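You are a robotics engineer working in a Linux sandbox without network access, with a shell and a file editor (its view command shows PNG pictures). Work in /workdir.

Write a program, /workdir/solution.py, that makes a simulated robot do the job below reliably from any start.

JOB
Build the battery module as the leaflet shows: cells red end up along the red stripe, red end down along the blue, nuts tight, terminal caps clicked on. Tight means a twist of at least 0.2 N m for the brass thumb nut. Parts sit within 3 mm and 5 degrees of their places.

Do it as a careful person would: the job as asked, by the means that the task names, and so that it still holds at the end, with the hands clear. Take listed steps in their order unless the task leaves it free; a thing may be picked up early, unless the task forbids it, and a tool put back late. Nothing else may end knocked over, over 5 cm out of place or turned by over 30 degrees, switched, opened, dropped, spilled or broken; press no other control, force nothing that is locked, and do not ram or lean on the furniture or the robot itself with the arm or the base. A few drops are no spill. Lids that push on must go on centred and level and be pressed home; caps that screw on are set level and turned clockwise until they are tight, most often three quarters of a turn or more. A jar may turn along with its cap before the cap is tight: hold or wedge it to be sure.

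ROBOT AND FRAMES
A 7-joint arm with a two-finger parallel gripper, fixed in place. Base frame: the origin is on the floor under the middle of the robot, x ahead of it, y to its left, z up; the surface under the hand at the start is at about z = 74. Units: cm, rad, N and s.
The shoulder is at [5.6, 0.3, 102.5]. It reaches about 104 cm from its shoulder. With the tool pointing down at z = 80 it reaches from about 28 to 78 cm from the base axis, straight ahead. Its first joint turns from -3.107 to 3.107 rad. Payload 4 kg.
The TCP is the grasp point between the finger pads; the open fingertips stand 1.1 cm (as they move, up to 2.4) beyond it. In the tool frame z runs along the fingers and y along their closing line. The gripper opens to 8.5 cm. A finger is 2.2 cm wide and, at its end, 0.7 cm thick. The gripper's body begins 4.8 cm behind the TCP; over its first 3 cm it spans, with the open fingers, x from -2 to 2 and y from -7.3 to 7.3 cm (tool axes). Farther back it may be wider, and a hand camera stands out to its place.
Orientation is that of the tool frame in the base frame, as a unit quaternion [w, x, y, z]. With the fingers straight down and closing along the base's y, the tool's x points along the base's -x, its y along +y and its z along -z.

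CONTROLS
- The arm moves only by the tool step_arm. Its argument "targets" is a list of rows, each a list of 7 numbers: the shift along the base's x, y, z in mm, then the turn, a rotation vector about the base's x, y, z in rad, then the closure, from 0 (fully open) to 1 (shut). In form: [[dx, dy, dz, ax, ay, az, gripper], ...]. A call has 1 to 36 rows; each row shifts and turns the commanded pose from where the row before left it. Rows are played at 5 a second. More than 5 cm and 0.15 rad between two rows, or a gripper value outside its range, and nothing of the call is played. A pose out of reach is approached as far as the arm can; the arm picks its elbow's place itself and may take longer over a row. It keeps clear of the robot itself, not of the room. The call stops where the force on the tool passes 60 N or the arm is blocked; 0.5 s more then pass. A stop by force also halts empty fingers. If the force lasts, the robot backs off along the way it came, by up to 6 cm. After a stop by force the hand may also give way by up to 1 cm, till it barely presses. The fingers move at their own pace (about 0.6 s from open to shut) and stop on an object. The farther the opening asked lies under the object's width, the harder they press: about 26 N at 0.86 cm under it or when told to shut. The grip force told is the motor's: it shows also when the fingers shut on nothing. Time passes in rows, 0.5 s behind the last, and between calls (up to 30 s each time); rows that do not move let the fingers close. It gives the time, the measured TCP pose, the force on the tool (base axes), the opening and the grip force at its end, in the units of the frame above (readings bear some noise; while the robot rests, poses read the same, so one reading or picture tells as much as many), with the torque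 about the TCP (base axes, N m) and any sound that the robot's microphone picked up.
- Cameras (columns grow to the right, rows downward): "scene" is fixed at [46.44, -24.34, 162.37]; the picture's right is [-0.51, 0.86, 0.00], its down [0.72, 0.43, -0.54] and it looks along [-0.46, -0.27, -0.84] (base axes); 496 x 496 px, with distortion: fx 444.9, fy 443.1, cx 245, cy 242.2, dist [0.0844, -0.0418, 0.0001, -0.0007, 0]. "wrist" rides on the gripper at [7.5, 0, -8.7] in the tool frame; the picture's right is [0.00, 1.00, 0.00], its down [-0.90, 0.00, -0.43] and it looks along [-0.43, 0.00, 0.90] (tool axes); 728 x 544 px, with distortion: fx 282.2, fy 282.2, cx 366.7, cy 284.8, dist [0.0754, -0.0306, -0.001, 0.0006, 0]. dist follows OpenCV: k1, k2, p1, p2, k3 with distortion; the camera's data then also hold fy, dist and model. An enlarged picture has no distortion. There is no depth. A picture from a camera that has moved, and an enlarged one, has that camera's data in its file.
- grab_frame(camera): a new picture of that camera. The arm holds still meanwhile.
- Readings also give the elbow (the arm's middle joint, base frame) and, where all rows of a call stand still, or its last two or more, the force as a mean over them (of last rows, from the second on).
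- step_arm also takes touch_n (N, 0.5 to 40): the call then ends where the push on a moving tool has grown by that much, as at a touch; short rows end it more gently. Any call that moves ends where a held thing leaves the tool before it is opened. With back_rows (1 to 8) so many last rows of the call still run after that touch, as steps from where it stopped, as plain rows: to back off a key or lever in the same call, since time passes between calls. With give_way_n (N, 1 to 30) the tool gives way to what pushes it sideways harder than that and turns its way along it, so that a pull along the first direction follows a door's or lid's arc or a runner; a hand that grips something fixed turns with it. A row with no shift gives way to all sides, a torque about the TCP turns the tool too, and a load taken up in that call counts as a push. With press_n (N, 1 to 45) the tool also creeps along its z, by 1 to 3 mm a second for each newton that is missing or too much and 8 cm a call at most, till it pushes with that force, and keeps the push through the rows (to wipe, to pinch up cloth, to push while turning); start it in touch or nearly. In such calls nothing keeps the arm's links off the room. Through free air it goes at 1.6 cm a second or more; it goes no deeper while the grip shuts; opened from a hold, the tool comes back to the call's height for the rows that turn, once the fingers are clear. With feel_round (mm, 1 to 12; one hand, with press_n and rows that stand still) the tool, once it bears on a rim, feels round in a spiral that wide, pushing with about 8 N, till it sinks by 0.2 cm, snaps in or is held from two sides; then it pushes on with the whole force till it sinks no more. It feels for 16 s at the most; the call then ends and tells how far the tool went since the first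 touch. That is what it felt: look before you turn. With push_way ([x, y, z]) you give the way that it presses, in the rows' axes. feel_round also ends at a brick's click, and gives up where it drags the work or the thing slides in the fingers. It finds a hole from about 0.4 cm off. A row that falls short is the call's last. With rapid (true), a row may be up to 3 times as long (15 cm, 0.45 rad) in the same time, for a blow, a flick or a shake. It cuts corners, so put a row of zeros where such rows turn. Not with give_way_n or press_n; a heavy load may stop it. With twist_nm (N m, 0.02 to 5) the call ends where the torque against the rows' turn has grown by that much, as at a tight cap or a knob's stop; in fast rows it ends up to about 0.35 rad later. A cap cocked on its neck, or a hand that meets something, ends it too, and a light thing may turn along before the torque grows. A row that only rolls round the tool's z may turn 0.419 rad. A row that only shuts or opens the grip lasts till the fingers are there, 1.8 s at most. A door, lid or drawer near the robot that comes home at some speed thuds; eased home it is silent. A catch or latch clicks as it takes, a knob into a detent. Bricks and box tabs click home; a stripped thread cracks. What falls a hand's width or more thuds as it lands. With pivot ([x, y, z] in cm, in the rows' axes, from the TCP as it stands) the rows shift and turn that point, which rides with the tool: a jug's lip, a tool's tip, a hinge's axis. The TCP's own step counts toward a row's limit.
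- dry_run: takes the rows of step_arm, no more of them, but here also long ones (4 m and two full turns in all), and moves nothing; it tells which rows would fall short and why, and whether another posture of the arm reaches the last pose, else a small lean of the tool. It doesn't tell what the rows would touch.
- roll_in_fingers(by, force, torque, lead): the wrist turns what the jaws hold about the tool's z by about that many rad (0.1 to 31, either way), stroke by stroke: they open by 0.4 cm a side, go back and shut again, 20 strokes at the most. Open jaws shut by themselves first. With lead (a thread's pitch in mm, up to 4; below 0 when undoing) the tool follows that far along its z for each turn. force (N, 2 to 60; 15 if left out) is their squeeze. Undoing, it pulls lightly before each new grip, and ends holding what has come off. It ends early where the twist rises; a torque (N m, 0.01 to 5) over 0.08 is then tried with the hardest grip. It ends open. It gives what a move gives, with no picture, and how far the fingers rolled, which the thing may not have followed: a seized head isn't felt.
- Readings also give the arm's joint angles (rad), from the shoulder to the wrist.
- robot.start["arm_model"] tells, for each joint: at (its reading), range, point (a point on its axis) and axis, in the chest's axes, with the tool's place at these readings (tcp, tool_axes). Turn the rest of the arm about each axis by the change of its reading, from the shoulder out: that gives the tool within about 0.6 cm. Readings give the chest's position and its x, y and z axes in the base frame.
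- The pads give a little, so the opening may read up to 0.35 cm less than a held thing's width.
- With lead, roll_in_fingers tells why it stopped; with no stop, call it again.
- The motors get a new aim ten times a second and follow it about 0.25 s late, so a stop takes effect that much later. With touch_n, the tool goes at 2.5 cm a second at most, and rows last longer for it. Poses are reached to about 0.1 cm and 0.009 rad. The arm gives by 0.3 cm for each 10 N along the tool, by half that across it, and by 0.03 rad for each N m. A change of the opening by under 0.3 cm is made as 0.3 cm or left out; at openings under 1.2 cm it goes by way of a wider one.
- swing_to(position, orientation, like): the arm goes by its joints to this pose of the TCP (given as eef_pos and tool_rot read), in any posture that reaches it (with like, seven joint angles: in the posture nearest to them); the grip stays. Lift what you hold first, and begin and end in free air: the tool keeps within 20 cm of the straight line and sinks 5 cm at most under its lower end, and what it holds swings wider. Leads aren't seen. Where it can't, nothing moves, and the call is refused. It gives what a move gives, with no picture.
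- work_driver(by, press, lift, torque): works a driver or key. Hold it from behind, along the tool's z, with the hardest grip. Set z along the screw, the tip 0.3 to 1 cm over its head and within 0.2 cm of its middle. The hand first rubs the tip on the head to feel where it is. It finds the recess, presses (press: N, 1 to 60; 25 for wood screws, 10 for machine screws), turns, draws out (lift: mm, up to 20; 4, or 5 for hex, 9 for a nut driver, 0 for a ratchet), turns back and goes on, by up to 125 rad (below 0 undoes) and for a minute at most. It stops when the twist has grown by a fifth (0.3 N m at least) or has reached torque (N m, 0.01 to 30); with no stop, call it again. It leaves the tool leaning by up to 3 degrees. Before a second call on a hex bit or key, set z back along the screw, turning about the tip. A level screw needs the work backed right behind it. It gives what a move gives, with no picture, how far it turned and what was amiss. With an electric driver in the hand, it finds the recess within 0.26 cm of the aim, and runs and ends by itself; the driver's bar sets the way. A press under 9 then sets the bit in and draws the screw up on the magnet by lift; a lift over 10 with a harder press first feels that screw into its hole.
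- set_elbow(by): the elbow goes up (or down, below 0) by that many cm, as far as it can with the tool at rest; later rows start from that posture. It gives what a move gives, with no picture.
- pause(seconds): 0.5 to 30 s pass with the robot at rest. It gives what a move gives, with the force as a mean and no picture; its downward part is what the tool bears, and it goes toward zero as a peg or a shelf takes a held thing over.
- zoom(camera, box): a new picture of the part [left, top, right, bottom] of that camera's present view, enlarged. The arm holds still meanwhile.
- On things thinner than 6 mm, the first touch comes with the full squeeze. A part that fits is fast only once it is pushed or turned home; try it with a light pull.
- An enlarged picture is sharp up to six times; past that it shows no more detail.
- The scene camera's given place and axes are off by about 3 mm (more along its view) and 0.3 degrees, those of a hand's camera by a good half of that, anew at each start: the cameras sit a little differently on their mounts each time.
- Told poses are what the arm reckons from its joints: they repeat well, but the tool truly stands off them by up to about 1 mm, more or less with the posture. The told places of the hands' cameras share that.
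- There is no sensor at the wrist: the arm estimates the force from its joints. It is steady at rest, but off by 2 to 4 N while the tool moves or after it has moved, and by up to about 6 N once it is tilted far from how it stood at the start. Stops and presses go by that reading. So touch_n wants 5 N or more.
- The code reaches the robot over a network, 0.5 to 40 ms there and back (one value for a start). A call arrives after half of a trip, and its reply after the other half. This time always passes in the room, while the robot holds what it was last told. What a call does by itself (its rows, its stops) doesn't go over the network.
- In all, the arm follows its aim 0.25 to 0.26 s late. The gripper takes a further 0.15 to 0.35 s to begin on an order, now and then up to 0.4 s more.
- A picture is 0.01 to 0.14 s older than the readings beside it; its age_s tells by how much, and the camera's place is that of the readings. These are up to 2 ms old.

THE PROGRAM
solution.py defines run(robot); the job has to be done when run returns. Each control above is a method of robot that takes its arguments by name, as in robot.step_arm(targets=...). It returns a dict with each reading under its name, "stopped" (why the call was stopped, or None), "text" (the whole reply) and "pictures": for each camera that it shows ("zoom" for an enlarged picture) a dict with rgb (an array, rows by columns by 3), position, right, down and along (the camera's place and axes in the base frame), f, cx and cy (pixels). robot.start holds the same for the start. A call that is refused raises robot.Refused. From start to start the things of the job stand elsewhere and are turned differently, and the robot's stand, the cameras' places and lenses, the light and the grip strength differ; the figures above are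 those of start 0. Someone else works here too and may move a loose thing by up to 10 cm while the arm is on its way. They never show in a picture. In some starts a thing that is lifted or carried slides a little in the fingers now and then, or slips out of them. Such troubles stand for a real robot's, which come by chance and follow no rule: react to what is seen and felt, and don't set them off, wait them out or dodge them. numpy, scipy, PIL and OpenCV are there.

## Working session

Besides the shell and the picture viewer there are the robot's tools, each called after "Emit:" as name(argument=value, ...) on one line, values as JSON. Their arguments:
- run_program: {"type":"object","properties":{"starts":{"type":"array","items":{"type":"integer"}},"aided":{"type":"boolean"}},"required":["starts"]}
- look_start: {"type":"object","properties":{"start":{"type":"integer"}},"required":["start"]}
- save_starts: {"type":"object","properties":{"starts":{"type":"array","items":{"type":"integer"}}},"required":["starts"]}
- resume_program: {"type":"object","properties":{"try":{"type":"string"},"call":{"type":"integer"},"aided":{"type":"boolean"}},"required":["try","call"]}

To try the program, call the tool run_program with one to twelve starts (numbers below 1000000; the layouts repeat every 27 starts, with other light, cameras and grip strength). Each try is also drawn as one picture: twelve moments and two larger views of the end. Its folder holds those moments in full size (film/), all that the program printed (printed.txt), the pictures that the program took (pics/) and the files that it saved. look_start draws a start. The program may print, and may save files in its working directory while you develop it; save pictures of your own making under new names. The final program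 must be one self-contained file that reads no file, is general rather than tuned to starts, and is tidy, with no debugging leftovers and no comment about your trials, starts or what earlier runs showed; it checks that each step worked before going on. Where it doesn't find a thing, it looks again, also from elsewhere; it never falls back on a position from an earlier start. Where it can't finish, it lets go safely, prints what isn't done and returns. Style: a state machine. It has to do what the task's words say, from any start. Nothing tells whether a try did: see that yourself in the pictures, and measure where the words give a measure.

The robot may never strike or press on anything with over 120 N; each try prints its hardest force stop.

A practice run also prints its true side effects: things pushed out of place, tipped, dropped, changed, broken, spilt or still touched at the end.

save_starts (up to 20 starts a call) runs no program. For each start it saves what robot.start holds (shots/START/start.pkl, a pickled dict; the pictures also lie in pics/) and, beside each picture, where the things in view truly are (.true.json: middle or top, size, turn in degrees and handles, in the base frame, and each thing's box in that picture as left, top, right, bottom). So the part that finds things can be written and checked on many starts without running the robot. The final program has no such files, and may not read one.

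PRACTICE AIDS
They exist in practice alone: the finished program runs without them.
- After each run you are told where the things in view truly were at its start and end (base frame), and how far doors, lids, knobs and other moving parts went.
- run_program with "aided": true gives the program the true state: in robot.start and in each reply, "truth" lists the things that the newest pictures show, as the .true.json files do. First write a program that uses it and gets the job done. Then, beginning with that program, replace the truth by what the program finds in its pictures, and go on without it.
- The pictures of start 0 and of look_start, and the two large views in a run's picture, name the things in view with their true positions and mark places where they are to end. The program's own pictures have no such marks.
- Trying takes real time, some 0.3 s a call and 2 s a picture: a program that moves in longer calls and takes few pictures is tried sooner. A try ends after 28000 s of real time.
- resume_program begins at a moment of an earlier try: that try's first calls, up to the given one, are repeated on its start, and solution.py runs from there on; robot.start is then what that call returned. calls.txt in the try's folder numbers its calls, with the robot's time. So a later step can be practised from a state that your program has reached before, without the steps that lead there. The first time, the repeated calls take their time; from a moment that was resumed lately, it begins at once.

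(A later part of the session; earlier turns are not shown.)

```bash
cd /workdir && cat src/30_vision*
```

```text
# ---------------------------------------------------------------- pictures

def colour_maps(rgb, valid):
    """For each colour name, how well each pixel matches it (0 to 1).

    The table's teal serves as the reference for colour cast and brightness.
    """
    red, green, blue = np.moveaxis(cv2.GaussianBlur(rgb, (0, 0), 0.6) + 6, -1, 0)
    warm, cold = np.log(red / green), np.log(blue / green)
    table = valid & (np.abs(warm + 0.3) < 0.15) & (np.abs(cold + 0.02) < 0.12) & (green > 60)
    level = 130.0
    if table.mean() > 0.05:
        warm, cold = warm - np.median(warm[table]) - 0.28, cold - np.median(cold[table]) - 0.015
        share, total = (cv2.resize(cv2.GaussianBlur(image[::4, ::4].astype(np.float32), (0, 0), 7), green.shape[::-1])
                        for image in (table, table * green))
        level = (total + 0.02 * np.median(green[table])) / (share + 0.02)
    light = np.log(green / level)
    grey = ramp(warm, -0.19, -0.11) * ramp(warm, 0.25, 0.15) * ramp(cold, -0.2, -0.12) * ramp(cold, 0.16, 0.09)
    teal = ramp(warm, -0.1, -0.17) * ramp(warm, -0.75, -0.6) * ramp(cold, -0.17, -0.1) * ramp(cold, 0.12, 0.06)
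    maps = {
        'table': teal * ramp(light, -0.9, -0.55) * ramp(light, 0.45, 0.3),
        'green': ramp(cold, -0.08, -0.17) * ramp(warm, -0.1, -0.22),
        'red': ramp(warm, 0.12, 0.3) * ramp(cold + 0.2 * warm, -0.25, -0.12),
        'orange': ramp(warm, 0.1, 0.22) * ramp(cold + 0.2 * warm, -0.08, -0.2),
        'yellow': ramp(cold, -0.08, -0.15) * ramp(warm + 0.4 * cold, 0.12, 0.04) * ramp(warm, -0.2, -0.1),
        'blue': ramp(cold, 0.03, 0.09),
        'dark': np.maximum(grey * ramp(light, -0.05, -0.25), ramp(light, -0.4, -0.65) * ramp(warm, 0.3, 0.2)
                           * ramp(np.abs(cold), 0.25, 0.15)),
        'metal': np.maximum(grey * ramp(light, -0.6, -0.35), ramp(light, 0.25, 0.4) * ramp(cold, -0.16, -0.1)),
        'paper': ramp(warm, -0.09, -0.03) * ramp(light, -0.15, 0.1),
    }
    maps['ground'] = np.maximum(maps['table'], maps['blue'] * ramp(cold, 0.5, 0.4))
    maps['cell'] = np.maximum(maps['green'], maps['red'])
    maps['bar'] = np.maximum(maps['metal'], ramp(warm, 0.0, 0.08) * ramp(cold + 0.2 * warm, 0.05, 0.0))
    maps['tray or cell'] = np.maximum(maps['metal'], maps['cell'])
    maps['ground or cell'] = np.maximum(maps['ground'], maps['cell'])
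    for name in ('table', 'cell', 'red'):
        maps['not ' + name] = 1 - maps[name]
    maps['warmth'] = warm - cold
    return maps


class View:
    """A picture without distortion, and the pose of its camera."""

    def __init__(self, picture, correction=np.eye(4), hand=Solids()):
        rgb = np.asarray(picture['rgb'], np.float32)
        self.height, self.width = rgb.shape[:2]
        self.focal, self.centre = float(picture['f']), np.array([picture['cx'], picture['cy']], float)
        self.valid = np.ones(rgb.shape[:2], bool)
        if 'dist' in picture:
            lens, ideal = (np.array([[self.focal, 0, self.centre[0]], [0, fy, self.centre[1]], [0, 0, 1]])
                           for fy in (picture['fy'], self.focal))
            u, v = cv2.initUndistortRectifyMap(lens, np.array(picture['dist'], float), None, ideal,
                                               (self.width, self.height), cv2.CV_32FC1)
            rgb = np.clip(cv2.remap(rgb, u, v, cv2.INTER_CUBIC, borderMode=cv2.BORDER_REPLICATE), 0, 255)
            self.valid = (u > 0) & (v > 0) & (u < self.width - 1) & (v < self.height - 1)
        left, _, right = np.linalg.svd(np.column_stack([picture[k] for k in ('right', 'down', 'along')]))
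        self.told = pose(picture['position'], left @ right)
        self.pose = self.told @ correction
        self.hand = hand
        self.rgb = rgb
        self.smooth = cv2.GaussianBlur(rgb, (0, 0), 0.7)
        self._colours = self._clear = None

    @property
    def eye(self):
        return self.pose[:3, 3]

    @property
    def colours(self):
        if self._colours is None:
            self._colours = colour_maps(self.rgb, self.valid)
        return self._colours

    @property
    def clear(self):
        """Mask of the pixels that show something other than the hand."""
        if self._clear is None:
            v, u = np.mgrid[1.5:self.height + 1.5:4, 1.5:self.width + 1.5:4]
            ends = self.eye + 40 * self.rays(np.c_[u.ravel(), v.ravel()])
            hidden = self.hand.crossed(self.eye, ends, 0.15).reshape(u.shape)
            self._clear = self.valid & ~hidden.repeat(4, 0).repeat(4, 1)[:self.height, :self.width]
        return self._clear

    def project(self, points):
        local = (np.asarray(points) - self.eye) @ self.pose[:3, :3]
        return self.focal * local[..., :2] / np.maximum(local[..., 2:], 0.05) + self.centre

    def rays(self, pixels):
        return unit(np.c_[(pixels - self.centre) / self.focal, np.ones(len(pixels))] @ self.pose[:3, :3].T)

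    def on_plane(self, pixels, z):
        rays = self.rays(pixels)
        return self.eye + rays * (z - self.eye[2]) / np.minimum(rays[:, 2:], -0.05)

    def lookup(self, image, pixels):
        """Values of an image at the pixels; zero outside the picture."""
        u, v = np.moveaxis(np.rint(pixels).astype(int), -1, 0)
        inside = (u >= 1) & (v >= 1) & (u < self.width - 1) & (v < self.height - 1)
        return image[v * inside, u * inside] * inside

    def sharpness(self, point):
        """Pixels per cm of the table's plane at a point."""
        return self.focal * abs(self.eye[2] - point[2]) / distance(self.eye, point) ** 2

    def cover(self, solids, grow=0.0):
        """Mask of the pixels that the solids cover."""
        mask = np.zeros((self.height, self.width), np.uint8)
        for corners in solids.hulls(grow):
            if np.max((corners - self.eye) @ self.pose[:3, 2]) > 1:
                pixels = np.clip(self.project(corners), -20000, 20000).astype(np.int32)
                cv2.fillConvexPoly(mask, cv2.convexHull(pixels), 1)
        return mask > 0


# ---------------------------------------------------------------- finding by colour

def colour_score(view, shape, poses, known, blockers=None):
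    """How well the shape's colours match at each pose (0 to 1), and the share that is in sight.

    Pixels outside the mask known speak neither for nor against a pose. With blockers,
    the part's own spots count wherever those do not hide them.
    """
    poses = np.reshape(poses, (-1, 4, 4))
    spots = shape.spots
    own = np.concatenate([[not beside] * len(points) for _, points, beside in shape.patches])
    telling = own & np.concatenate([['not ' not in colour] * len(points) for colour, points, _ in shape.patches])
    scores, shares = [], []
    for batch in np.array_split(poses, len(poses) // 2000 + 1):
        middle = batch[:, :3, :3] @ spots.mean(0) + batch[:, :3, 3]
        toward_eye = np.einsum('hji,hj->hi', batch[:, :3, :3], view.eye - middle)
        shown = shape.sight[np.argmax(toward_eye @ DIRECTIONS.T, axis=1)]
        places = spots @ batch[:, :3, :3].transpose(0, 2, 1) + batch[:, None, :3, 3]
        pixels = view.project(places)
        seen = view.lookup(known, pixels)
        if blockers is not None:
            hidden = (blockers + view.hand).crossed(places.reshape(-1, 3), view.eye).reshape(seen.shape)
            seen = np.where(own, view.lookup(view.valid, pixels) & ~hidden, seen)
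        seen &= shown
        logs, weights, first = 0.0, 1e-6, 0
        for colour, points, _ in shape.patches:
            part = slice(first, first + len(points))
            first += len(points)
            count, hidden = seen[:, part].sum(1), (shown[:, part] & ~seen[:, part]).sum(1)
            matched = (view.lookup(view.colours[colour], pixels[:, part]) * seen[:, part]).sum(1)
            weight = np.minimum(count + 0.3 * hidden, 4) / 4
            logs = logs + weight * np.log(0.03 + (matched + 0.15 * hidden + 0.05) / (count + 0.3 * hidden + 0.1))
            weights = weights + weight
        scores.append(np.exp(logs / weights) * (shown[:, telling].sum(1) >= 4))
        shares.append(seen[:, telling].sum(1) / np.maximum(shown[:, telling].sum(1), 4))
    return np.concatenate(scores), np.concatenate(shares)


def nudged(T, deltas, pivot, axes):
    """The pose after each delta: a shift and a turn about the pivot, both in the given axes."""
    deltas = np.reshape(deltas, (-1, 6))
    turns = turn(deltas[:, 3:] @ axes.T)
    poses = np.tile(np.eye(4), (len(deltas), 1, 1))
    poses[:, :3, :3] = turns @ T[:3, :3]
    poses[:, :3, 3] = turns @ (T[:3, 3] - pivot) + pivot + deltas[:, :3] @ axes.T
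    return poses


RANDOM = np.random.default_rng(1)


def climb(view, shape, T, sigma, known):
    """Improves a pose's colour score by a shrinking random search."""
    pivot = carry(T, shape.spots.mean(0))
    mean, sigma = np.zeros(6), np.array(sigma, float)
    for _ in range(4):
        deltas = mean + sigma * RANDOM.standard_normal((150, 6))
        scores, _ = colour_score(view, shape, nudged(T, deltas, pivot, np.eye(3)), known)
        best = deltas[np.argsort(-scores)[:15]]
        mean, sigma = best.mean(0), best.std(0) + 0.15 * sigma
    return nudged(T, mean, pivot, np.eye(3))[0]


def proposals(view, kind, rest, table, region, known, most):
    """The best-scoring places of a kind of part in one resting pose, within a region of the picture."""
    colour, heights = kind.seed
    v, u = np.nonzero(region & (view.colours[colour] > 0.5))
    if not len(u):
        return []
    pitch = float(np.clip(0.1 * kind.radius, 0.4, 1.2))
    places = np.vstack([view.on_plane(np.c_[u, v], table + z)[:, :2] for z in heights])
    places = np.unique(np.rint(places / pitch), axis=0) * pitch
    span = kind.span if abs(rest[2, 2]) > 0.9 else 2 * np.pi
    yaws = np.arange(0, span, 0.12 if kind.radius > 2 else 0.25) if span else [0.0]
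    places = places[RANDOM.permutation(len(places))[:60000 // len(yaws)]]
    middle = carry(rest, kind.shape.spots.mean(0)) * (kind.radius < 2) * (1, 1, 0)
    poses = np.repeat([at(z=table, yaw=yaw) @ shifted(rest, -middle) for yaw in yaws], len(places), axis=0)
    places = np.tile(places, (len(yaws), 1))
    poses[:, :2, 3] += places
    scores, _ = colour_score(view, kind.shape, poses, known)
    found = []
    while len(found) < most and scores.max() > 0.45:
        best = np.argmax(scores)
        found.append(climb(view, kind.shape, poses[best], (pitch, pitch, 0, 0, 0, 0.08 if span else 0), known))
        scores[np.linalg.norm(places - places[best], axis=1) < max(1.5, 0.4 * kind.radius)] = 0
    return found


# ---------------------------------------------------------------- measuring by edges

@dataclass
class Fit:
    pose: np.ndarray
    support: float = 0.0        # share of the edges in sight that lie on an edge of the picture
    share: float = 0.0          # share of the edges that are in sight
    matches: tuple = ()         # points of the shape, their pixels, normals and weights


def edges_in_sight(view, shape, T, blockers):
    edges = shape.edges_from(carry(inverse(T), view.eye))
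    edges = edges[~shape.solids.moved(T).crossed(carry(T, edges[:, :3]), view.eye)]
    points = carry(T, edges[:, :3])
    seen = view.lookup(view.valid, view.project(points)) & ~(blockers + view.hand).crossed(points, view.eye)
    return edges[seen], edges[seen, 6].sum() / max(edges[:, 6].sum(), 1e-6)


def edge_profiles(view, pixels, normals, reach):
    """Strength of the picture's edges across each model edge, at offsets up to reach."""
    step = max(0.5, reach / 24)
    lag = max(1, int(round(0.75 / step)))
    offsets = np.arange(-int(reach / step) - lag, int(reach / step) + lag + 1) * step
    lines = pixels[:, None] + offsets[:, None] * normals[:, None]
    along = normals[:, None, ::-1] * (1, -1)
    colours = np.mean([cv2.remap(view.smooth, (lines + k * along).astype(np.float32), None, cv2.INTER_LINEAR,
                                 borderMode=cv2.BORDER_REPLICATE) for k in (-1.5, 0, 1.5)], axis=0)
    change = np.linalg.norm(colours[:, 2 * lag:] - colours[:, :-2 * lag], axis=2)
    level = colours.mean((1, 2))[:, None]
    return offsets[lag:-lag], change / (level + 40)


def edge_peaks(offsets, strength):
    """Offset and merit (0 to 1) of every peak in the profiles."""
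    before, here, after = strength[:, :-2], strength[:, 1:-1], strength[:, 2:]
    part = 0.5 * (before - after) / np.minimum(before - 2 * here + after, -1e-9)
    merit = here ** 2 / (here ** 2 + 0.07 ** 2) * (here >= before) * (here > after)
    merit *= np.sqrt(here / (strength.max(1, keepdims=True) + 1e-9))
    return offsets[1:-1] + np.clip(part, -1, 1) * (offsets[1] - offsets[0]), merit


def best_jump(offsets, strength, slopes, weights, sigma):
    """The delta that brings most edges onto edges of the picture, by a shrinking random search."""
    merit = (strength ** 2 / (strength ** 2 + 0.2 ** 2)).astype(np.float32)
    step, rows = offsets[1] - offsets[0], np.arange(len(strength))
    mean, scatter = np.zeros(6), sigma.copy()
    for count, blur in ((1500, 2.5), (500, 2.0), (300, 1.2), (200, 0.8)):
        soft = cv2.GaussianBlur(merit, (15, 1), blur)
        deltas = mean + scatter * RANDOM.standard_normal((count, 6))
        columns = np.clip(np.rint((deltas @ slopes.T - offsets[0]) / step).astype(int), 0, len(offsets) - 1)
        scores = soft[rows, columns] @ weights / weights.sum() - 0.002 * ((deltas / sigma) ** 2).sum(1)
        best = deltas[np.argsort(-scores)[:8]]
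        mean, scatter = best[:3].mean(0), 0.7 * best.std(0) + 0.1 * scatter
    return mean


def fit_edges(view, shape, start, sigma, blockers=Solids(), pivot=None, axes=np.eye(3)):
    """Fits a shape's edges to the picture. sigma tells how uncertain the start is in each delta."""
    sigma = np.maximum(sigma, 1e-4)
    pivot = carry(start, shape.edges[:, :3].mean(0)) if pivot is None else pivot
    delta = np.zeros(6)
    for reach in (None, 7.0, 4.0, 3.0):
        T = nudged(start, delta, pivot, axes)[0]
        edges, share = edges_in_sight(view, shape, T, blockers)
        if len(edges) < 12:
            return Fit(start)
        points, weights = carry(T, edges[:, :3]), edges[:, 6]
        pixels = view.project(points)
        normals = unit(view.project(points + 0.01 * edges[:, 3:6] @ T[:3, :3].T) - pixels)[:, ::-1] * (-1, 1)
        probes = nudged(start, delta + 1e-3 * np.eye(6), pivot, axes)
        slopes = np.column_stack([((view.project(carry(probe, edges[:, :3])) - pixels) * normals).sum(1) * 1e3
                                  for probe in probes])
        if reach is None:
            reach = 2.5 * np.percentile(np.linalg.norm(slopes * sigma, axis=1), 80)
            if reach > 3:
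                delta = best_jump(*edge_profiles(view, pixels, normals, min(reach + 2, 150)), slopes, weights, sigma)
            continue
        peaks, merit = edge_peaks(*edge_profiles(view, pixels, normals, reach))
        step = np.zeros(6)
        for width in np.linspace(reach / 2.5, reach / 4, 4):
            belief = merit * np.exp(-0.5 * ((peaks - (slopes @ step)[:, None]) / width) ** 2)
            total = belief.sum(1)
            aim, trust = (belief * peaks).sum(1) / (total + 1e-9), weights * total / (total + 0.15)
            weighted = slopes * (trust * min(1.0, 40 / weights.sum()) / 0.2)[:, None]
            step = np.linalg.solve(weighted.T @ slopes + np.diag(sigma ** -2.0), weighted.T @ aim - delta / sigma ** 2)
        delta = delta + step
    near = (merit * (np.abs(peaks - (slopes @ step)[:, None]) < 1.3)).max(1)
    return Fit(nudged(start, delta, pivot, axes)[0], float(near @ weights / weights.sum()), share,
               (edges[:, :3], pixels + aim[:, None] * normals, normals, trust))


def calibrate(views, fits, table):
    """The wrist camera's offset from its told place, and the pose of the standing thing that all views show."""
    start = at(*fits[0].pose[:2, 3], table, yaw_of(fits[0].pose))
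    sigma = np.array([0.25, 0.25, 0.25, 0.004, 0.004, 0.004, 5, 5, 0.02, 0.002, 0.002, 1])

    def unpack(x):
        return pose(x[:3], turn(x[3:6])), nudged(start, x[6:], start[:3, 3], np.eye(3))[0]

    def misfit(x):
        correction, T = unpack(x)
        errors = [x / sigma]
        for view, fit in zip(views, fits):
            points, pixels, normals, trust = fit.matches
            view.pose = view.told @ correction
            errors.append(((view.project(carry(T, points)) - pixels) * normals).sum(1) * np.sqrt(trust) * 0.6)
        return np.concatenate(errors)

    return unpack(least_squares(misfit, np.zeros(12), x_scale=sigma, loss='soft_l1').x)
```

```bash
cd /workdir && cat src/40_world*
```

```text
# ---------------------------------------------------------------- what lies where

SHOULDER = np.array([6.0, 0.0, 102.5])
SEARCH_ORDER = (['leaflet'], ['base'], ['frame'], ['clamp'], ['tray'], ['cell'], ['cooler', 'bar'], ['nut'],
                ['red cap'], ['rack'], ['black cap'])


def reach_of(point):
    return float(np.hypot(point[0] - SHOULDER[0], point[1] - SHOULDER[1]))


def bearing_of(point):
    return float(np.arctan2(point[1] - SHOULDER[1], point[0] - SHOULDER[0]))


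def convincing(colour, fit):
    return colour > 0.65 and fit.support > 0.3 and colour + fit.support > 1.28


@dataclass(eq=False)
class Thing:
    name: str
    pose: np.ndarray
    warmth: float = 0.0         # how coppery it has looked
    merit: float = 0.0          # how well it matched when last seen
    sharpness: float = 0.0      # pixels per cm of the picture that it was last measured in
    showing: float = 0.0        # how well it matches in the newest picture

    @property
    def kind(self):
        return KINDS[self.name]

    @property
    def solids(self):
        return self.kind.shape.solids.moved(self.pose)

    @property
    def middle(self):
        return carry(self.pose, self.kind.shape.solids.poses[0, :3, 3])


class World:
    """The things on the table, kept up to date from pictures."""

    def __init__(self):
        self.table = NOMINAL_TABLE
        self.things = []            # all that stands on the table, the base included
        self.mounted = []           # parts of the module, with poses in the base's frame
        self.held = None
        self.grid = lattice(np.arange(-80, 95), np.arange(-85, 86), NOMINAL_TABLE).reshape(171, 175, 3)
        self.bare = np.zeros(self.grid.shape[:2], bool)     # where the table's own top has been seen

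    def all(self, name):
        return [thing for thing in self.things if thing.name == name]

    def one(self, name):
        return next(iter(self.all(name)), None)

    def expected(self, name):
        """How many things of a kind should be on the table."""
        return KINDS[name].count - sum(thing.name == name for thing in self.mounted + [self.held] if thing)

    def missing(self, name):
        return max(0, self.expected(name) - len(self.all(name)))

    def shape_of(self, thing):
        """The thing's shape; that of the base includes what is mounted on it."""
        if thing.name != 'base' or not self.mounted:
            return thing.kind.shape
        shape = Shape()
        shape.include(thing.kind.shape, np.eye(4))
        for part in self.mounted:
            shape.include(part.kind.shape, part.pose)
        return shape

    def solids(self, but=()):
        total = Solids()
        for thing in self.things + ([self.held] if self.held else []):
            if thing not in but:
                total += self.shape_of(thing).solids.moved(thing.pose)
        return total

    def own_solids(self, thing):
        """What hides a thing's colours, apart from the thing itself."""
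        solids = self.solids(but=[thing])
        if thing.name == 'base':
            for part in self.mounted:
                solids += part.solids.moved(thing.pose)
        return solids

    # ---- one thing

    def looseness(self, thing, slack):
        """Uncertainty of a thing's pose: it rests on the table, or perhaps askew on the rack."""
        spin = min(0.1, 0.4 * slack / thing.kind.radius ** 0.5) if thing.kind.span else 0
        if thing.name in ('frame', 'clamp'):
            return np.array([slack, slack, slack, 0.25 * slack, 0.15 * slack, spin])
        if thing.name == 'cell':
            spin = 0.2 * slack * (abs(thing.pose[2, 2]) < 0.5)
        return np.array([slack, slack, 0, 0, 0, spin])

    def measure(self, view, thing, slack, blockers, either_way=True):
        """Fits a thing near its pose; a bar is tried either way round."""
        starts = [thing.pose] + ([thing.pose @ at(yaw=np.pi)] if thing.name == 'bar' and either_way else [])
        fits = [fit_edges(view, self.shape_of(thing), start, self.looseness(thing, slack), blockers)
                for start in starts]
        return max(fits, key=lambda fit: fit.support)

    @staticmethod
    def adopt(view, thing, fit):
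        thing.pose, thing.sharpness = fit.pose, view.sharpness(thing.middle) * fit.share

    @staticmethod
    def note_warmth(view, bar, T):
        spots = view.project(carry(T, bar.kind.shape.patches[0][1]))
        warmth = view.lookup(view.colours['warmth'], spots)[view.lookup(view.clear, spots)]
        if len(warmth) > 8:
            bar.warmth = max(bar.warmth, float(np.percentile(warmth, 70)))

    def judge(self, view, thing, T):
        """Colour score of a thing at a pose, and the share of it that is in sight."""
        others = self.own_solids(thing)
        known = view.clear & ~view.cover(others, 0.1)
        (score,), (share,) = colour_score(view, thing.kind.shape, T, known, others)
        return score, share

    def confirm(self, view, thing):
        """Measures a thing anew. True: it is there; False: it is gone; None: the picture leaves a doubt."""
        score, share = self.judge(view, thing, thing.pose)
        thing.showing = 0.0
        if share < 0.35:
            return None
        fit = self.measure(view, thing, 0.35, self.solids(but=[thing]))
        fitted, _ = self.judge(view, thing, fit.pose)
        sharpness = view.sharpness(thing.middle) * fit.share
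        if convincing(fitted, fit):
            if thing.name == 'bar':
                self.note_warmth(view, thing, fit.pose)
            thing.showing = fitted + fit.support + 0.4 * share
            thing.merit = max(thing.merit, thing.showing)
            moved = distance(fit.pose[:3, 3], thing.pose[:3, 3]) > 0.4 and fitted > score + 0.05
            if moved or sharpness > 0.7 * thing.sharpness:
                self.adopt(view, thing, fit)
            return True if fit.support > 0.72 or thing.name in ('cell', 'base') else None
        colour, telling = max(score, fitted), sharpness > min(10.0, 0.7 * thing.sharpness)
        gone = colour < 0.3 or (telling and fit.support < 0.7 and (colour < 0.5 or fit.support < 0.25))
        return False if share > 0.5 and gone else None

    # ---- the whole picture

    def table_region(self, view):
        """Mask of the table top within the arm's working range."""
        table = ((view.colours['table'] > 0.6) & view.clear).astype(np.uint8)
        table = cv2.morphologyEx(table, cv2.MORPH_OPEN, np.ones((9, 9), np.uint8))
        region = np.zeros_like(table)
        if table.any():
            cv2.fillConvexPoly(region, cv2.convexHull(cv2.findNonZero(table)), 1)
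        v, u = np.nonzero(region)
        region[v, u] = np.linalg.norm(view.on_plane(np.c_[u, v], self.table)[:, :2] - SHOULDER[:2], axis=1) < 104
        return (region > 0) & view.clear

    def note_bare_table(self, view):
        pixels = view.project(self.grid)
        seen = view.lookup(view.clear & ~view.cover(self.solids(), 0.8), pixels)
        seen &= np.linalg.norm(self.grid[..., :2] - view.eye[:2], axis=2) < 1.3 * (view.eye[2] - self.table)
        self.bare[seen] = view.lookup(cv2.dilate(view.colours['table'], np.ones((3, 3))), pixels)[seen] > 0.4

    def bare_spots(self, but):
        """x, y and the radius of bare table round it, for places all over the table."""
        bare = self.bare | (but.solids.gap(self.grid, 3.0) < 2.0)
        room = cv2.distanceTransform(bare.astype(np.uint8), cv2.DIST_L2, 5)
        return np.c_[self.grid[room > 2][:, :2], room[room > 2]]

    def candidates(self, view, name, region):
        """Poses at which a thing of this name may be."""
        kind = KINDS[name]
        known = view.clear & ~view.cover(self.solids(), 0.1)
        starts = [start for rest in kind.rests
                  for start in proposals(view, kind, rest, self.table, region & known, known, self.missing(name) + 1)]
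        if name == 'cell' and self.one('tray'):
            holes = [self.one('tray').pose @ at(x, y, 0.4) for x, y in TRAY_HOLES]
            starts = [start for start in starts if self.one('tray').solids.gap(carry(start, UP * 3.25) - UP * 2) > 0]
            starts += [hole @ rest for hole in holes for rest in (UPRIGHT, RED_END_DOWN)
                       if all(distance(cell.middle[:2], hole[:2, 3]) > 1.5 for cell in self.all('cell'))]
        return starts

    def seek(self, view, names, region):
        """Things that match where the picture shows something unknown, the best first."""
        found = []
        for name in filter(self.expected, names):
            for start in self.candidates(view, name, region):
                thing = Thing(name, start)
                fit = self.measure(view, thing, 0.8 if name == 'frame' else 0.25, self.solids())
                score, share = self.judge(view, thing, fit.pose)
                if convincing(score, fit) and share > (0.25 if name in ('leaflet', 'rack') else 0.45):
                    self.adopt(view, thing, fit)
                    thing.merit = score + fit.support + 0.4 * share
                    if name == 'bar':
                        self.note_warmth(view, thing, fit.pose)
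                    found.append(thing)
        return sorted(found, key=lambda thing: -thing.merit)

    @staticmethod
    def same_place(view, a, b):
        if a.name == b.name == 'cell':
            return distance(a.middle, b.middle) < 1.6
        covers = view.cover(a.solids), view.cover(b.solids)
        return (covers[0] & covers[1]).sum() > 0.4 * min(covers[0].sum(), covers[1].sum())

    def update(self, view):
        """Checks what is known against a picture and takes in what is new.

        Things that the picture leaves in doubt compete with what is found in it.
        """
        doubted = []
        for thing in list(self.things):
            there = self.confirm(view, thing)
            if there is None:
                doubted.append(thing)
            elif not there:
                self.things.remove(thing)
        region = self.table_region(view)
        for names in SEARCH_ORDER:
            old = [thing for thing in doubted if thing.name in names]
            self.things = [thing for thing in self.things if thing not in old]
            new = self.seek(view, names, region)
            for thing in old:
                near = [other for other in new if other.name == thing.name and distance(other.middle, thing.middle) < 14]
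                thing.merit -= 0.3 if any(other.merit > thing.showing + 0.1 for other in near) else 0.01
                for other in near:
                    if distance(other.middle, thing.middle) < 1.5:
                        other.warmth = max(other.warmth, thing.warmth)
            kept = [thing for thing in self.things if thing.name in names]
            self.things = [thing for thing in self.things if thing not in kept]
            rivals, kept = sorted(kept + old + new, key=lambda thing: -thing.merit), []
            for thing in rivals:
                room = sum(other.name == thing.name for other in kept) < self.expected(thing.name)
                if room and not any(self.same_place(view, thing, other) for other in kept
                                    if thing in new or other in new):
                    kept.append(thing)
            self.things += kept
        self.note_bare_table(view)
```

```bash
cd /workdir && cat src/50_arm* src/60_plan*
```

```text
# ---------------------------------------------------------------- the arm

UPPER_ARM, FOREARM, HAND_LENGTH = 42.07, 31.44, 30.95
STRETCH = 72.0              # farthest distance of the wrist from the shoulder that is used
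SAFE_HEIGHT = 11.5          # above all the parts


class Setback(Exception):
    """A step has not gone as planned."""


def pointing_down(yaw, tilt=0.0, roll=0.0):
    """Tool axes with the camera's side toward yaw; tilt lifts that side, roll lifts one finger."""
    return (at(yaw=yaw) @ about_x(np.pi) @ about_y(tilt) @ about_x(roll))[:3, :3]


def polar(reach, bearing, z):
    return np.array([SHOULDER[0] + reach * np.cos(bearing), SHOULDER[1] + reach * np.sin(bearing), z])


def wrist_of(T):
    return T[:3, 3] - HAND_LENGTH * T[:3, 2]


def strain(T, stretch=STRETCH):
    """How awkward a tool pose is for the arm with its elbow up; infinite where it can't be taken."""
    span = wrist_of(T) - SHOULDER
    length = np.linalg.norm(span)
    if not 24 < length <= stretch or np.hypot(span[0], span[1]) < 20:
        return np.inf
    left = unit(np.cross(UP, span))
    droop = np.arccos((length ** 2 + FOREARM ** 2 - UPPER_ARM ** 2) / (2 * length * FOREARM))
    forearm = turn(left * droop) @ span / length
    hinge = unit(np.cross(forearm, T[:3, 2]))
    bend = angle_between(forearm, T[:3, 2])
    twist = angle_between(-hinge, T[:3, 1])
    margins = np.array([bend - 0.2, 1.99 - bend, hinge @ left + 0.3, 2.75 - twist])
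    if margins.min() < 0:
        return np.inf
    return 0.05 * twist ** 2 + 0.15 * max(0.0, length - 70) ** 2 + 20 * (np.maximum(0.2 - margins, 0) ** 2).sum()


def within_reach(T):
    """The pose, drawn toward the robot as far as needed."""
    span = wrist_of(T) - SHOULDER
    flat = np.hypot(span[0], span[1])
    excess = max(0.0, flat - np.sqrt(max((STRETCH - 0.02) ** 2 - span[2] ** 2, 400)))
    return shifted(T, -excess * span * (1, 1, 0) / flat)


def arm_coordinates(T):
    """Reach, bearing, height, lean (2) and yaw; the last three are relative to the bearing."""
    bearing = bearing_of(T[:3, 3])
    axes = turn(-bearing * UP) @ T[:3, :3]
    lean = shortest_turn(-UP, axes[:, 2])
    return np.array([reach_of(T[:3, 3]), bearing, T[2, 3], lean[0], lean[1], yaw_of(turn(-lean) @ axes)])


def arm_pose(coordinates):
    reach, bearing, z, lean_x, lean_y, yaw = coordinates
    return pose(polar(reach, bearing, z), turn(bearing * UP) @ turn([lean_x, lean_y, 0]) @ pointing_down(yaw))


def sweep(start, end, pace=4.0):
    """Poses from start (left out) to end on an arc round the robot, easing in and out."""
    a, b = arm_coordinates(start), arm_coordinates(end)
    change = b - a
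    length = np.linalg.norm(change[:3] * (1, max(a[0], b[0]), 1))
    angle = abs(change[1] + change[5]) + np.hypot(change[3], change[4]) + abs(change[1]) * np.hypot(a[3], a[4])
    count = int(np.ceil(1.3 * max(length / pace, angle / 0.135, 0.1)))
    share = np.arange(1, count + 1) / count
    share -= 0.3 * np.sin(2 * np.pi * share) / (2 * np.pi)
    return [within_reach(arm_pose(a + s * change)) for s in share[:-1]] + [end]


def line(start, end, pace=3.0):
    """Poses from start (left out) to end on a straight line."""
    count = int(np.ceil(max(distance(start[:3, 3], end[:3, 3]) / pace, lean_between(start, end) / 0.13, 0.1)))
    return [blend(start, end, share) for share in np.arange(1, count + 1) / count]


class Arm:
    """The readings scatter a little, so moves are reckoned from the aim: the pose that the arm was sent to."""

    def __init__(self, robot):
        self.robot = robot
        self.reading = robot.start
        self.aim = self.pose
        self.closure = float(np.clip(1 - self.opening / FULL_OPENING, 0, 1))
        self.wound = False          # whether the wrist and the elbow may have left their usual posture

    @property
    def pose(self):
        w, x, y, z = self.reading['tool_rot']
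        return pose(self.reading['eef_pos'], Rotation.from_quat([x, y, z, w]).as_matrix())

    @property
    def opening(self):
        return float(self.reading['grip_width'])

    @property
    def text(self):
        return self.reading['text'].lower()

    @property
    def snapped(self):
        return re.search(r'heard:.*(snap|click)', self.text) is not None

    def solids(self):
        return hand_in_sight(self.opening).moved(self.pose)

    def note(self, reading):
        """Takes in the reply to a move whose end the robot chose."""
        self.reading = reading
        self.aim = self.pose

    def ask_opening(self, opening):
        """Sets the opening for the moves that follow."""
        self.closure = float(np.clip(1 - opening / FULL_OPENING, 0, 1))

    def play(self, poses, **options):
        """Moves through the poses. Returns why the arm stopped early, or None."""
        stations = [self.aim]
        for goal in poses:
            stations += line(stations[-1], goal, 4.8)
        for first in range(0, len(stations) - 1, 36):
            batch = stations[first:first + 37]
            rows = [[*map(float, 10 * (b[:3, 3] - a[:3, 3])), *map(float, turn_vector(b[:3, :3] @ a[:3, :3].T)), self.closure]
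                    for a, b in zip(batch, batch[1:])]
            self.reading, self.aim = self.robot.step_arm(targets=rows, **options), batch[-1]
            if self.reading['stopped'] or options.keys() - {'touch_n'}:
                self.aim = self.pose
            if self.reading['stopped']:
                return self.reading['stopped']
        return None

    def follow(self, poses, tolerance=0.2):
        """Moves through free air, and takes out what the arm then stands off the last pose."""
        goal = poses[-1]
        for _ in range(4):
            stop = self.play(poses)
            if stop:
                raise Setback(stop)
            self.aim = blend(self.aim, self.pose, 0.5 if distance(goal[:3, 3], self.pose[:3, 3]) < 0.25 else 1.0)
            miss, lean = distance(self.aim[:3, 3], goal[:3, 3]), lean_between(self.aim, goal)
            if miss < tolerance and lean < 0.003 + 0.03 * tolerance:
                return
            poses = [goal]
        if miss > 1.5 or lean > 0.15:
            self.wound = True
            raise Setback('the arm does not get there')

    def go(self, goal, tolerance=0.2, pace=3.0):
        """Moves through free air in a straight line."""
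        self.follow(line(self.aim, goal, pace), tolerance)

    def feel(self, goal, force, pace=0.5, **options):
        """Moves in a line until the goal or a touch. Tells whether it touched."""
        stop = self.play(line(self.aim, goal, pace), touch_n=force, **options)
        if stop and 'force' not in stop:
            raise Setback(stop)
        return bool(stop)

    def feel_round(self, force):
        """Feels in a spiral for the hole under the held part, and presses it in."""
        self.play([self.aim], press_n=force, feel_round=3, push_way=[0, 0, -1])

    def grip(self, opening):
        self.ask_opening(opening)
        self.play([self.aim] * 2)

    def roll(self, angle, **options):
        """Turns a nut down its thread, stroke by stroke. Returns how far the fingers rolled."""
        self.note(self.robot.roll_in_fingers(by=float(angle), force=15, lead=1.0, **options))
        self.ask_opening(self.opening)
        self.wound = True
        return float(re.search(r'fingers rolled: (\S+)', self.text).group(1))

    def unwind(self):
        """Turns the wrist toward the middle of its range and lifts the elbow. The TCP stays where it is."""
        twist = self.reading['joint angles'][6]
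        self.play([self.aim @ at(yaw=share * (twist - np.clip(twist, -1.2, 1.2))) for share in (0.5, 1.0)])
        self.note(self.robot.set_elbow(by=30))
        self.wound = False

    def swing(self, goal):
        """Goes to a pose by the joints, into the posture with the elbow up."""
        x, y, z, w = map(float, Rotation.from_matrix(goal[:3, :3]).as_quat())
        self.note(self.robot.swing_to(position=goal[:3, 3].tolist(), orientation=[w, x, y, z],
                                      like=[bearing_of(goal[:3, 3]), 0.1, 0, 1.4, 0, 1.9, 0]))


class Eye:
    """The camera on the wrist."""

    def __init__(self, robot, arm):
        self.robot, self.arm = robot, arm
        self.lens = robot.start['pictures']['wrist']
        self.mount = inverse(arm.pose) @ View(self.lens).told
        self.correction = np.eye(4)

    def wide(self):
        picture = self.robot.grab_frame(camera='wrist')['pictures']['wrist']
        return View(picture, self.correction, self.arm.solids())

    def close_up(self, points):
        """An enlarged picture of the points' surroundings."""
        lens, size = self.lens, np.array(self.lens['rgb'].shape[1::-1], float)
        local = carry(inverse(self.arm.pose @ self.mount @ self.correction), points)
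        flat = local[:, :2] / np.maximum(local[:, 2:], 1.0)
        stretch = 1 + lens['dist'][0] * np.minimum((flat ** 2).sum(1, keepdims=True), 1.0)
        pixels = np.clip(lens['f'] * flat * stretch + (lens['cx'], lens['cy']), 0, size)
        low, high = pixels.min(0), pixels.max(0)
        half = size / 2 * np.clip(((high - low) / size).max() + 0.03, 0.36, 0.9)
        middle = np.clip((low + high) / 2, half, size - half)
        box = [int(round(value)) for value in (*(middle - half), *(middle + half))]
        picture = self.robot.zoom(camera='wrist', box=box)['pictures']['zoom']
        return View(picture, self.correction, self.arm.solids())


# ---------------------------------------------------------------- grips and ways

@dataclass(frozen=True)
class Hold:
    """How an upright part is taken."""
    centre: tuple           # the point of the part that comes between the pads
    lowest: float           # how far down the fingertips may go, from the part's underside
    width: float
    is_round: bool
    lift: float = 3.5       # how far it has to rise straight up


HOLDS = {
    'base': Hold((0, 0, 2.6), 1.5, 6.2, False, 0.5),
    'cooler': Hold((0, 0, 1.6), 0.6, 1.6, False),
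    'cell': Hold((0, 0, 5.8), 4.95, 1.8, True, 7.2),
    'frame': Hold((0, 0, 2.2), 1.25, 1.7, True),
    'bar': Hold((2.6, 0, 1.1), 0.5, 1.2, True),
    'clamp': Hold((0, 0, 0.45), 0.0, 5.4, False),
    'nut': Hold((0, 0, 0.9), 0.25, 2.6, True),
    'red cap': Hold((0, 0, 0.9), 0.25, 1.5, True),
    'black cap': Hold((0, 0, 0.9), 0.25, 1.5, True),
}
YAWS = np.arange(24) * np.pi / 12
SLANT = np.radians(35)      # between the fingers and a part that is to be turned over
RAKE_OPENING = 6.0
RAKE_GAP = 0.5              # between the fingers and the plate as they come down behind it
WRIST_SKIN = (palm_solids() + wrist_solids()).skin(1.6)


@dataclass
class Grip:
    tool: np.ndarray        # where the tool goes to take the part
    in_hand: np.ndarray     # the part's pose in the tool's frame once it is held
    centre: np.ndarray      # the point between the pads, in the part's frame
    width: float
    lift: float
    cost: float
    opening: float = 0.0


@dataclass
class Plan:
    thing: Thing
    grip: Grip
    goal: np.ndarray        # where the part is to go: in the base's frame if it is mounted
    mounts: bool
    cost: float


@functools.lru_cache(maxsize=None)
def hand_skin(opening):
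    return finger_solids(opening).skin(0.45), np.vstack([knuckle_solids(opening).skin(1.1), WRIST_SKIN])


def upright_grips(thing, tilts=(0, 0.1, -0.1, 0.2, -0.2, 0.33, -0.33, 0.47, 0.6), rolls=(0, 0.1, -0.1, 0.2, -0.2, 0.3, -0.3)):
    """Grips from above on a standing part, leaning more or less."""
    hold = HOLDS[thing.name]
    frame = thing.pose @ RED_END_DOWN if thing.name == 'cell' and thing.pose[2, 2] < 0 else thing.pose
    centre = np.array(hold.centre, float)

    def tool(yaw, tilt, roll):
        axes = pointing_down(yaw, tilt, roll)
        tip_height = hold.lowest + 1.1 * abs(np.sin(tilt)) + (hold.width / 2 + 0.3) * abs(np.sin(roll))
        beyond = (centre[2] - tip_height) / -axes[2, 2]
        return frame @ pose(centre + axes[:, 2] * (beyond - tip_depth(hold.width)), axes)

    rolls = [0] if hold.is_round else [roll for roll in rolls if abs(roll) * hold.width < 0.7]
    return [Grip(tool(yaw, tilt, roll), inverse(tool(yaw, tilt, 0)) @ thing.pose,
                 carry(inverse(thing.pose) @ frame, centre), hold.width, hold.lift,
                 4 * abs(tilt) + 0.3 * (tilt < 0) + 12 * abs(roll))
            for tilt in tilts for roll in rolls for yaw in (YAWS if hold.is_round else (0, np.pi))]


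def slanting_grips(thing, end):
    """Grips on a round part from beyond one of its ends (1: top, -1: bottom), for a quarter turn."""
    radius, half_length = thing.kind.shape.solids.halves[0, [0, 2]]
    along = -end * thing.pose[:3, 2]
    if abs(along[2]) > 0.7:
        acrosses = [unit(np.cross(along, (np.cos(yaw), np.sin(yaw), 0))) for yaw in YAWS]
    else:
        acrosses = [unit(np.cross(np.cross(along, -UP), along))]
    grips = []
    for across in acrosses:
        z, x = np.cos(SLANT) * along + np.sin(SLANT) * across, np.sin(SLANT) * along - np.cos(SLANT) * across
        depth = min(3.0, 2 * half_length - 0.7)
        tip = thing.middle + along * (depth - half_length) + across * (radius - 0.16 - 1.1 * np.cos(SLANT))
        tool = pose(tip - z * tip_depth(2 * radius), np.column_stack([x, np.cross(z, x), z]))
        centre = carry(inverse(thing.pose), thing.middle + along * (max(depth - 0.85, 0.3) - half_length))
        grips.append(Grip(tool, inverse(tool) @ thing.pose, centre, 2 * radius, HOLDS[thing.name].lift, 0.0))
    return grips


def lying_grips(thing):
    """Grips from above across a round part that lies on its side."""
    radius = thing.kind.shape.solids.halves[0, 0]
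    heading = np.arctan2(thing.pose[1, 2], thing.pose[0, 2])
    grips = []
    for yaw, tilt in itertools.product((heading, heading + np.pi), (0, 0.25, 0.5)):
        axes = pointing_down(yaw, tilt)
        beyond = (radius - 0.16 - 1.1 * np.sin(tilt)) / np.cos(tilt)
        tool = pose(thing.middle + axes[:, 2] * (beyond - tip_depth(2 * radius)), axes)
        grips.append(Grip(tool, inverse(tool) @ thing.pose, carry(inverse(thing.pose), thing.middle),
                          2 * radius, 3.5, 4 * tilt))
    return grips


class Planner:
    def __init__(self, world, arm):
        self.world, self.arm = world, arm
        self.shunned = []           # tool poses at which the present step has gone wrong

    def effort(self, tool, rise):
        """Cost of coming down to a tool pose from so far above."""
        failures = sum(distance(T[:2, 3], tool[:2, 3]) < 1.5 and lean_between(T, tool) < 0.15 for T in self.shunned)
        return max(strain(tool), strain(shifted(tool, UP * rise))) + 0.7 * failures

    def hand_room(self, tool, opening, solids):
        """Least gap between the hand and the table or the solids; the hand's upper part wants more."""
        fingers, upper = (carry(tool, points) for points in hand_skin(round(opening, 1)))
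        table = self.world.table
        if fingers[:, 2].min() < table + 0.05:
            return -1.0
        return min(solids.gap(fingers, 2.0).min(), solids.gap(upper, 2.4).min() - 0.4, upper[:, 2].min() - table - 0.2)

    @staticmethod
    def crowding(room):
        return np.inf if room < 0.08 else 0.5 / (room + 0.15)

    def usable(self, thing, grips):
        """The grips that the arm can take without touching anything else, the cheapest first."""
        others = self.world.solids(but=[thing])
        for grip in grips:
            grip.cost += self.effort(grip.tool, grip.lift)
        queue = sorted((grip for grip in grips if np.isfinite(grip.cost)), key=lambda grip: grip.cost)
        for grip in queue:
            options = []
            for play, penalty in ((1.4, 0.0), (0.7, 0.5)):
                opening = grip.width + play
                tool = shifted(grip.tool, grip.tool[:3, 2] * min(0.0, tip_depth(grip.width) - tip_depth(opening)))
                options.append((self.crowding(self.hand_room(tool, opening, others)) + penalty, opening))
                if options[0][0] < 0.8:
                    break
            crowding, grip.opening = min(options)
            if np.isfinite(crowding):
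                hidden = others.crossed(carry(thing.pose, thing.kind.shape.edges[::6, :3]), carry(grip.tool, CAMERA))
                yield grip, grip.cost + crowding + 2.0 * hidden.mean() ** 2

    def mount(self, thing, step, grips):
        """The best grip and seat for mounting a part, or None."""
        base = self.world.one('base')
        others = self.world.solids(but=[thing])
        costs, best = {}, None
        for grip, cost in self.usable(thing, grips):
            if best and grip.cost + 0.4 > best.cost:
                break
            cost += 0.1 * lean_between(grip.tool, self.arm.pose)
            for seat in step.seats(thing):
                tool = base.pose @ seat @ inverse(grip.in_hand)
                key = np.round(tool, 2).tobytes()
                if key not in costs:
                    costs[key] = (self.effort(tool, SAFE_HEIGHT - 0.7 - step.place[2])
                                  + step.preference(inverse(base.pose) @ tool))
                    if np.isfinite(costs[key]):
                        costs[key] += self.crowding(self.hand_room(tool, grip.width + 0.5, others))
                total = cost + costs[key]
                if np.isfinite(total) and (best is None or total < best.cost):
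                    best = Plan(thing, grip, seat, True, total)
        return best

    def free_spots(self, thing, most=12):
        """Places on the bare table, well within reach, with room round them."""
        world = self.world
        spots = world.bare_spots(but=thing)
        spots = spots[[36 < reach_of(spot) < 64 for spot in spots]]
        if not len(spots):
            return []
        others = world.solids(but=[thing])
        room = np.minimum(spots[:, 2], others.gap(np.c_[spots[:, :2], np.full(len(spots), world.table + 0.2)], 14.0))
        merit = np.minimum(room, thing.kind.radius + 10) - 0.1 * np.linalg.norm(spots[:, :2] - thing.middle[:2], axis=1)
        merit[room < min(thing.kind.radius, 4.0) + 2.5] = -np.inf
        chosen = []
        while len(chosen) < most and np.isfinite(merit.max()):
            chosen.append(spots[np.argmax(merit), :2])
            merit[np.linalg.norm(spots[:, :2] - chosen[-1], axis=1) < 5] = -np.inf
        return chosen

    def ease(self, thing, grips):
        """Cost of the best of these grips; infinite if none can be taken."""
        return next((cost for _, cost in self.usable(thing, grips)), np.inf)

    def placing(self, thing, grip, attitude, follow_up):
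        """The best plan for setting down a part that is held with this grip, or None.

        attitude is 1 for upright, -1 for upside down and 0 for lying. follow_up gives
        the cost of going on with the part from the place that it is imagined at.
        """
        others = self.world.solids(but=[thing])
        skin = thing.kind.shape.solids.skin(0.8)
        slope = np.arctan2(grip.in_hand[0, 2], grip.in_hand[2, 2])
        tilt = min((wrap(side * np.arccos(-attitude) - slope) for side in (1, -1)), key=abs)
        plans = []
        for spot in self.free_spots(thing):
            options = []
            for yaw in bearing_of(spot) + YAWS:
                part = pose(axes=pointing_down(yaw, tilt) @ grip.in_hand[:3, :3])
                points = carry(part, skin)
                part[:3, 3] = (*(spot - points[:, :2].mean(0)), self.world.table - points[:, 2].min())
                tool = part @ inverse(grip.in_hand)
                options.append((self.effort(tool, 8), tool, part))
            for effort, tool, part in sorted(options, key=lambda option: option[0]):
                if (effort < 3 and others.gap(carry(part, skin)).min() > 1.5
                        and self.hand_room(tool, grip.width + 1.0, others) > 0.6):
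                    cost = effort + self.supposing(thing, part, follow_up)
                    if np.isfinite(cost):
                        plans.append(Plan(thing, grip, part, False, cost))
                    if cost < 0.7 or len(plans) >= 12:
                        return min(plans, key=lambda plan: plan.cost)
        return min(plans, key=lambda plan: plan.cost, default=None)

    def relocate(self, thing, grips, attitude, follow_up):
        """A plan that takes a part with one of these grips and sets it down elsewhere, or None."""
        options = [(grip, cost + 0.1 * lean_between(grip.tool, self.arm.pose))
                   for grip, cost in itertools.islice(self.usable(thing, grips), 8)]
        for grip, cost in sorted(options, key=lambda option: option[1])[:3]:
            plan = self.placing(thing, grip, attitude, follow_up)
            if plan:
                plan.cost += cost + 5
                return plan
        return None

    def raking(self, plate):
        """Tool poses that hook the fingertips behind a far plate and draw it within reach, or None."""
        outward = plate.pose[:3, 1] * np.sign(plate.pose[:2, 1] @ (plate.pose[:2, 3] - SHOULDER[:2]))
        outward = unit(outward * (1, 1, 0))
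        rack = self.world.one('rack')
        others, obstacles = self.world.solids(but=[plate]), self.world.solids(but=[plate, rack])
        draws = []
        for draw in np.arange(1.0, 12.0):
            nearer = shifted(plate.pose, -outward * draw)
            falls_off = rack and plate.pose[2, 3] > self.world.table + 0.6 and (rack.middle - nearer[:3, 3]) @ outward > 6
            if falls_off or obstacles.gap(carry(nearer, border(17.6, 5.4, 0.6, 0.6)[0])).min() < 0.5:
                break
            ease = self.supposing(plate, nearer, lambda: self.ease(plate, upright_grips(plate)))
            draws.append((max(ease, 1.2), draw if np.isfinite(ease) else -draw))
        for tilt in np.arange(0.3, 1.15, 0.05) if draws else ():
            axes = pointing_down(np.arctan2(outward[1], outward[0]), tilt)
            corner = plate.pose[:3, 3] + outward * (2.7 + 0.65 * np.tan(tilt) + RAKE_GAP) + UP * 0.15
            hook = pose(corner - axes @ (-1.1, 0, tip_depth(RAKE_OPENING)), axes)
            if max(strain(hook), strain(shifted(hook, UP * 4))) < 0.6 and self.hand_room(hook, RAKE_OPENING, others) > 0.1:
                return hook, shifted(hook, -outward * (abs(min(draws)[1]) + RAKE_GAP))
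        return None

    @staticmethod
    def supposing(thing, T, test):
        """The outcome of a test with the thing imagined at another pose."""
        present, thing.pose = thing.pose, T
        try:
            return test()
        finally:
            thing.pose = present

    def site_ok(self, T, slack=0.0):
        """Whether all steps can be done on a base that stands there."""
        posts = carry(T, [(POST_X, 0, 0), (-POST_X, 0, 0)])
        sockets = carry(T, [(x, y, 0) for x, y in SOCKETS])
        if max(map(reach_of, posts)) > 69.6 + slack or max(map(reach_of, sockets)) > 68.4 + slack:
            return False
        if reach_of(T[:3, 3]) < 40 - slack:
            return False
        leaflet = self.world.one('leaflet')
        swept = np.vstack([circle(*post[:2], self.world.table + 19.5, 10.7, 24) for post in posts])
        return leaflet is None or leaflet.solids.gap(swept).min() > 1.0 - 6 * slack

    def new_site(self, base):
        """Grip, goal and height for sliding or carrying the base to where it can be worked on, or None."""
        others = self.world.solids(but=[base])
        rim = border(19.6, 10.0, (0.15, 1.2), 0.6)[0]
        inward = -unit((base.pose[:3, 3] - SHOULDER) * (1, 1, 0))
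        moves = sorted(itertools.product(np.arange(0, 26, 1.5), np.arange(-15, 16, 1.5), np.arange(-4, 5) * 0.2),
                       key=lambda move: np.hypot(move[0], move[1]) + 9 * abs(move[2]))
        goals = [pose(base.pose[:3, 3] + ahead * inward + aside * np.cross(UP, inward), turn(UP * spin) @ base.pose[:3, :3])
                 for ahead, aside, spin in moves]
        goals = [goal for goal in goals if self.site_ok(shifted(goal, -0.6 * inward))
                 and others.gap(carry(goal, rim)).min() > 1.6 and others.gap(carry(goal, lattice(spread(8, 17), spread(4, 9), 0.2))).min() > 0.5]
        grips = [grip for grip, _ in self.usable(base, upright_grips(base, tilts=(0, 0.1, -0.1, 0.2, 0.3)))]
        for height, goal, grip in itertools.product((0.0, 3.8, 7.6), goals, grips[:3]):
            way = np.array([shifted(T, UP * height) for T in line(base.pose, goal, 1.0)])
            if (np.isfinite(strain(way[-1] @ inverse(grip.in_hand)))
                    and others.gap(np.vstack([carry(T, rim) for T in way]), 1.0).min() > 0.5):
                return grip, goal, height
        return None

    def way(self, start, goal, opening, load):
        """Poses that lead from start to goal above the things on the table; load is held, in the tool's frame."""
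        others = self.world.solids(but=[self.world.held])
        points = np.vstack([*hand_skin(round(opening, 1)), load])[::2]

        def room(poses):
            return others.gap(np.vstack([carry(T, points) for T in poses]), 1.5).min()

        def raised(T, height, inward):
            T = shifted(T, UP * max(0.0, self.world.table + height - carry(T, points)[:, 2].min()))
            return within_reach(shifted(T, -inward * unit((T[:3, 3] - SHOULDER) * (1, 1, 0))))

        wanted = min(0.8, room([start]), room([goal])) - 0.1
        short = distance(start[:3, 3], goal[:3, 3]) < 6 and lean_between(start, goal) < 0.45
        options = []
        for height, inward in [(0, 0)] * int(short) + [(8.3, 0), (SAFE_HEIGHT, 0), (SAFE_HEIGHT, 8), (15, 8), (15, 16), (28, 20)]:
            corners = [start, raised(start, height, 0), raised(start, height, inward),
                       raised(goal, height, inward), raised(goal, height, 0), goal]
            poses = [T for a, b in zip(corners, corners[1:]) if np.abs(a - b).max() > 1e-3 for T in sweep(a, b)] or [goal]
            options.append((room([T for a, b in zip([start] + poses, poses) for T in line(a, b, 1.5)]), poses))
            if options[-1][0] >= wanted:
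                return poses
        return max(options, key=lambda option: option[0])[1]
```

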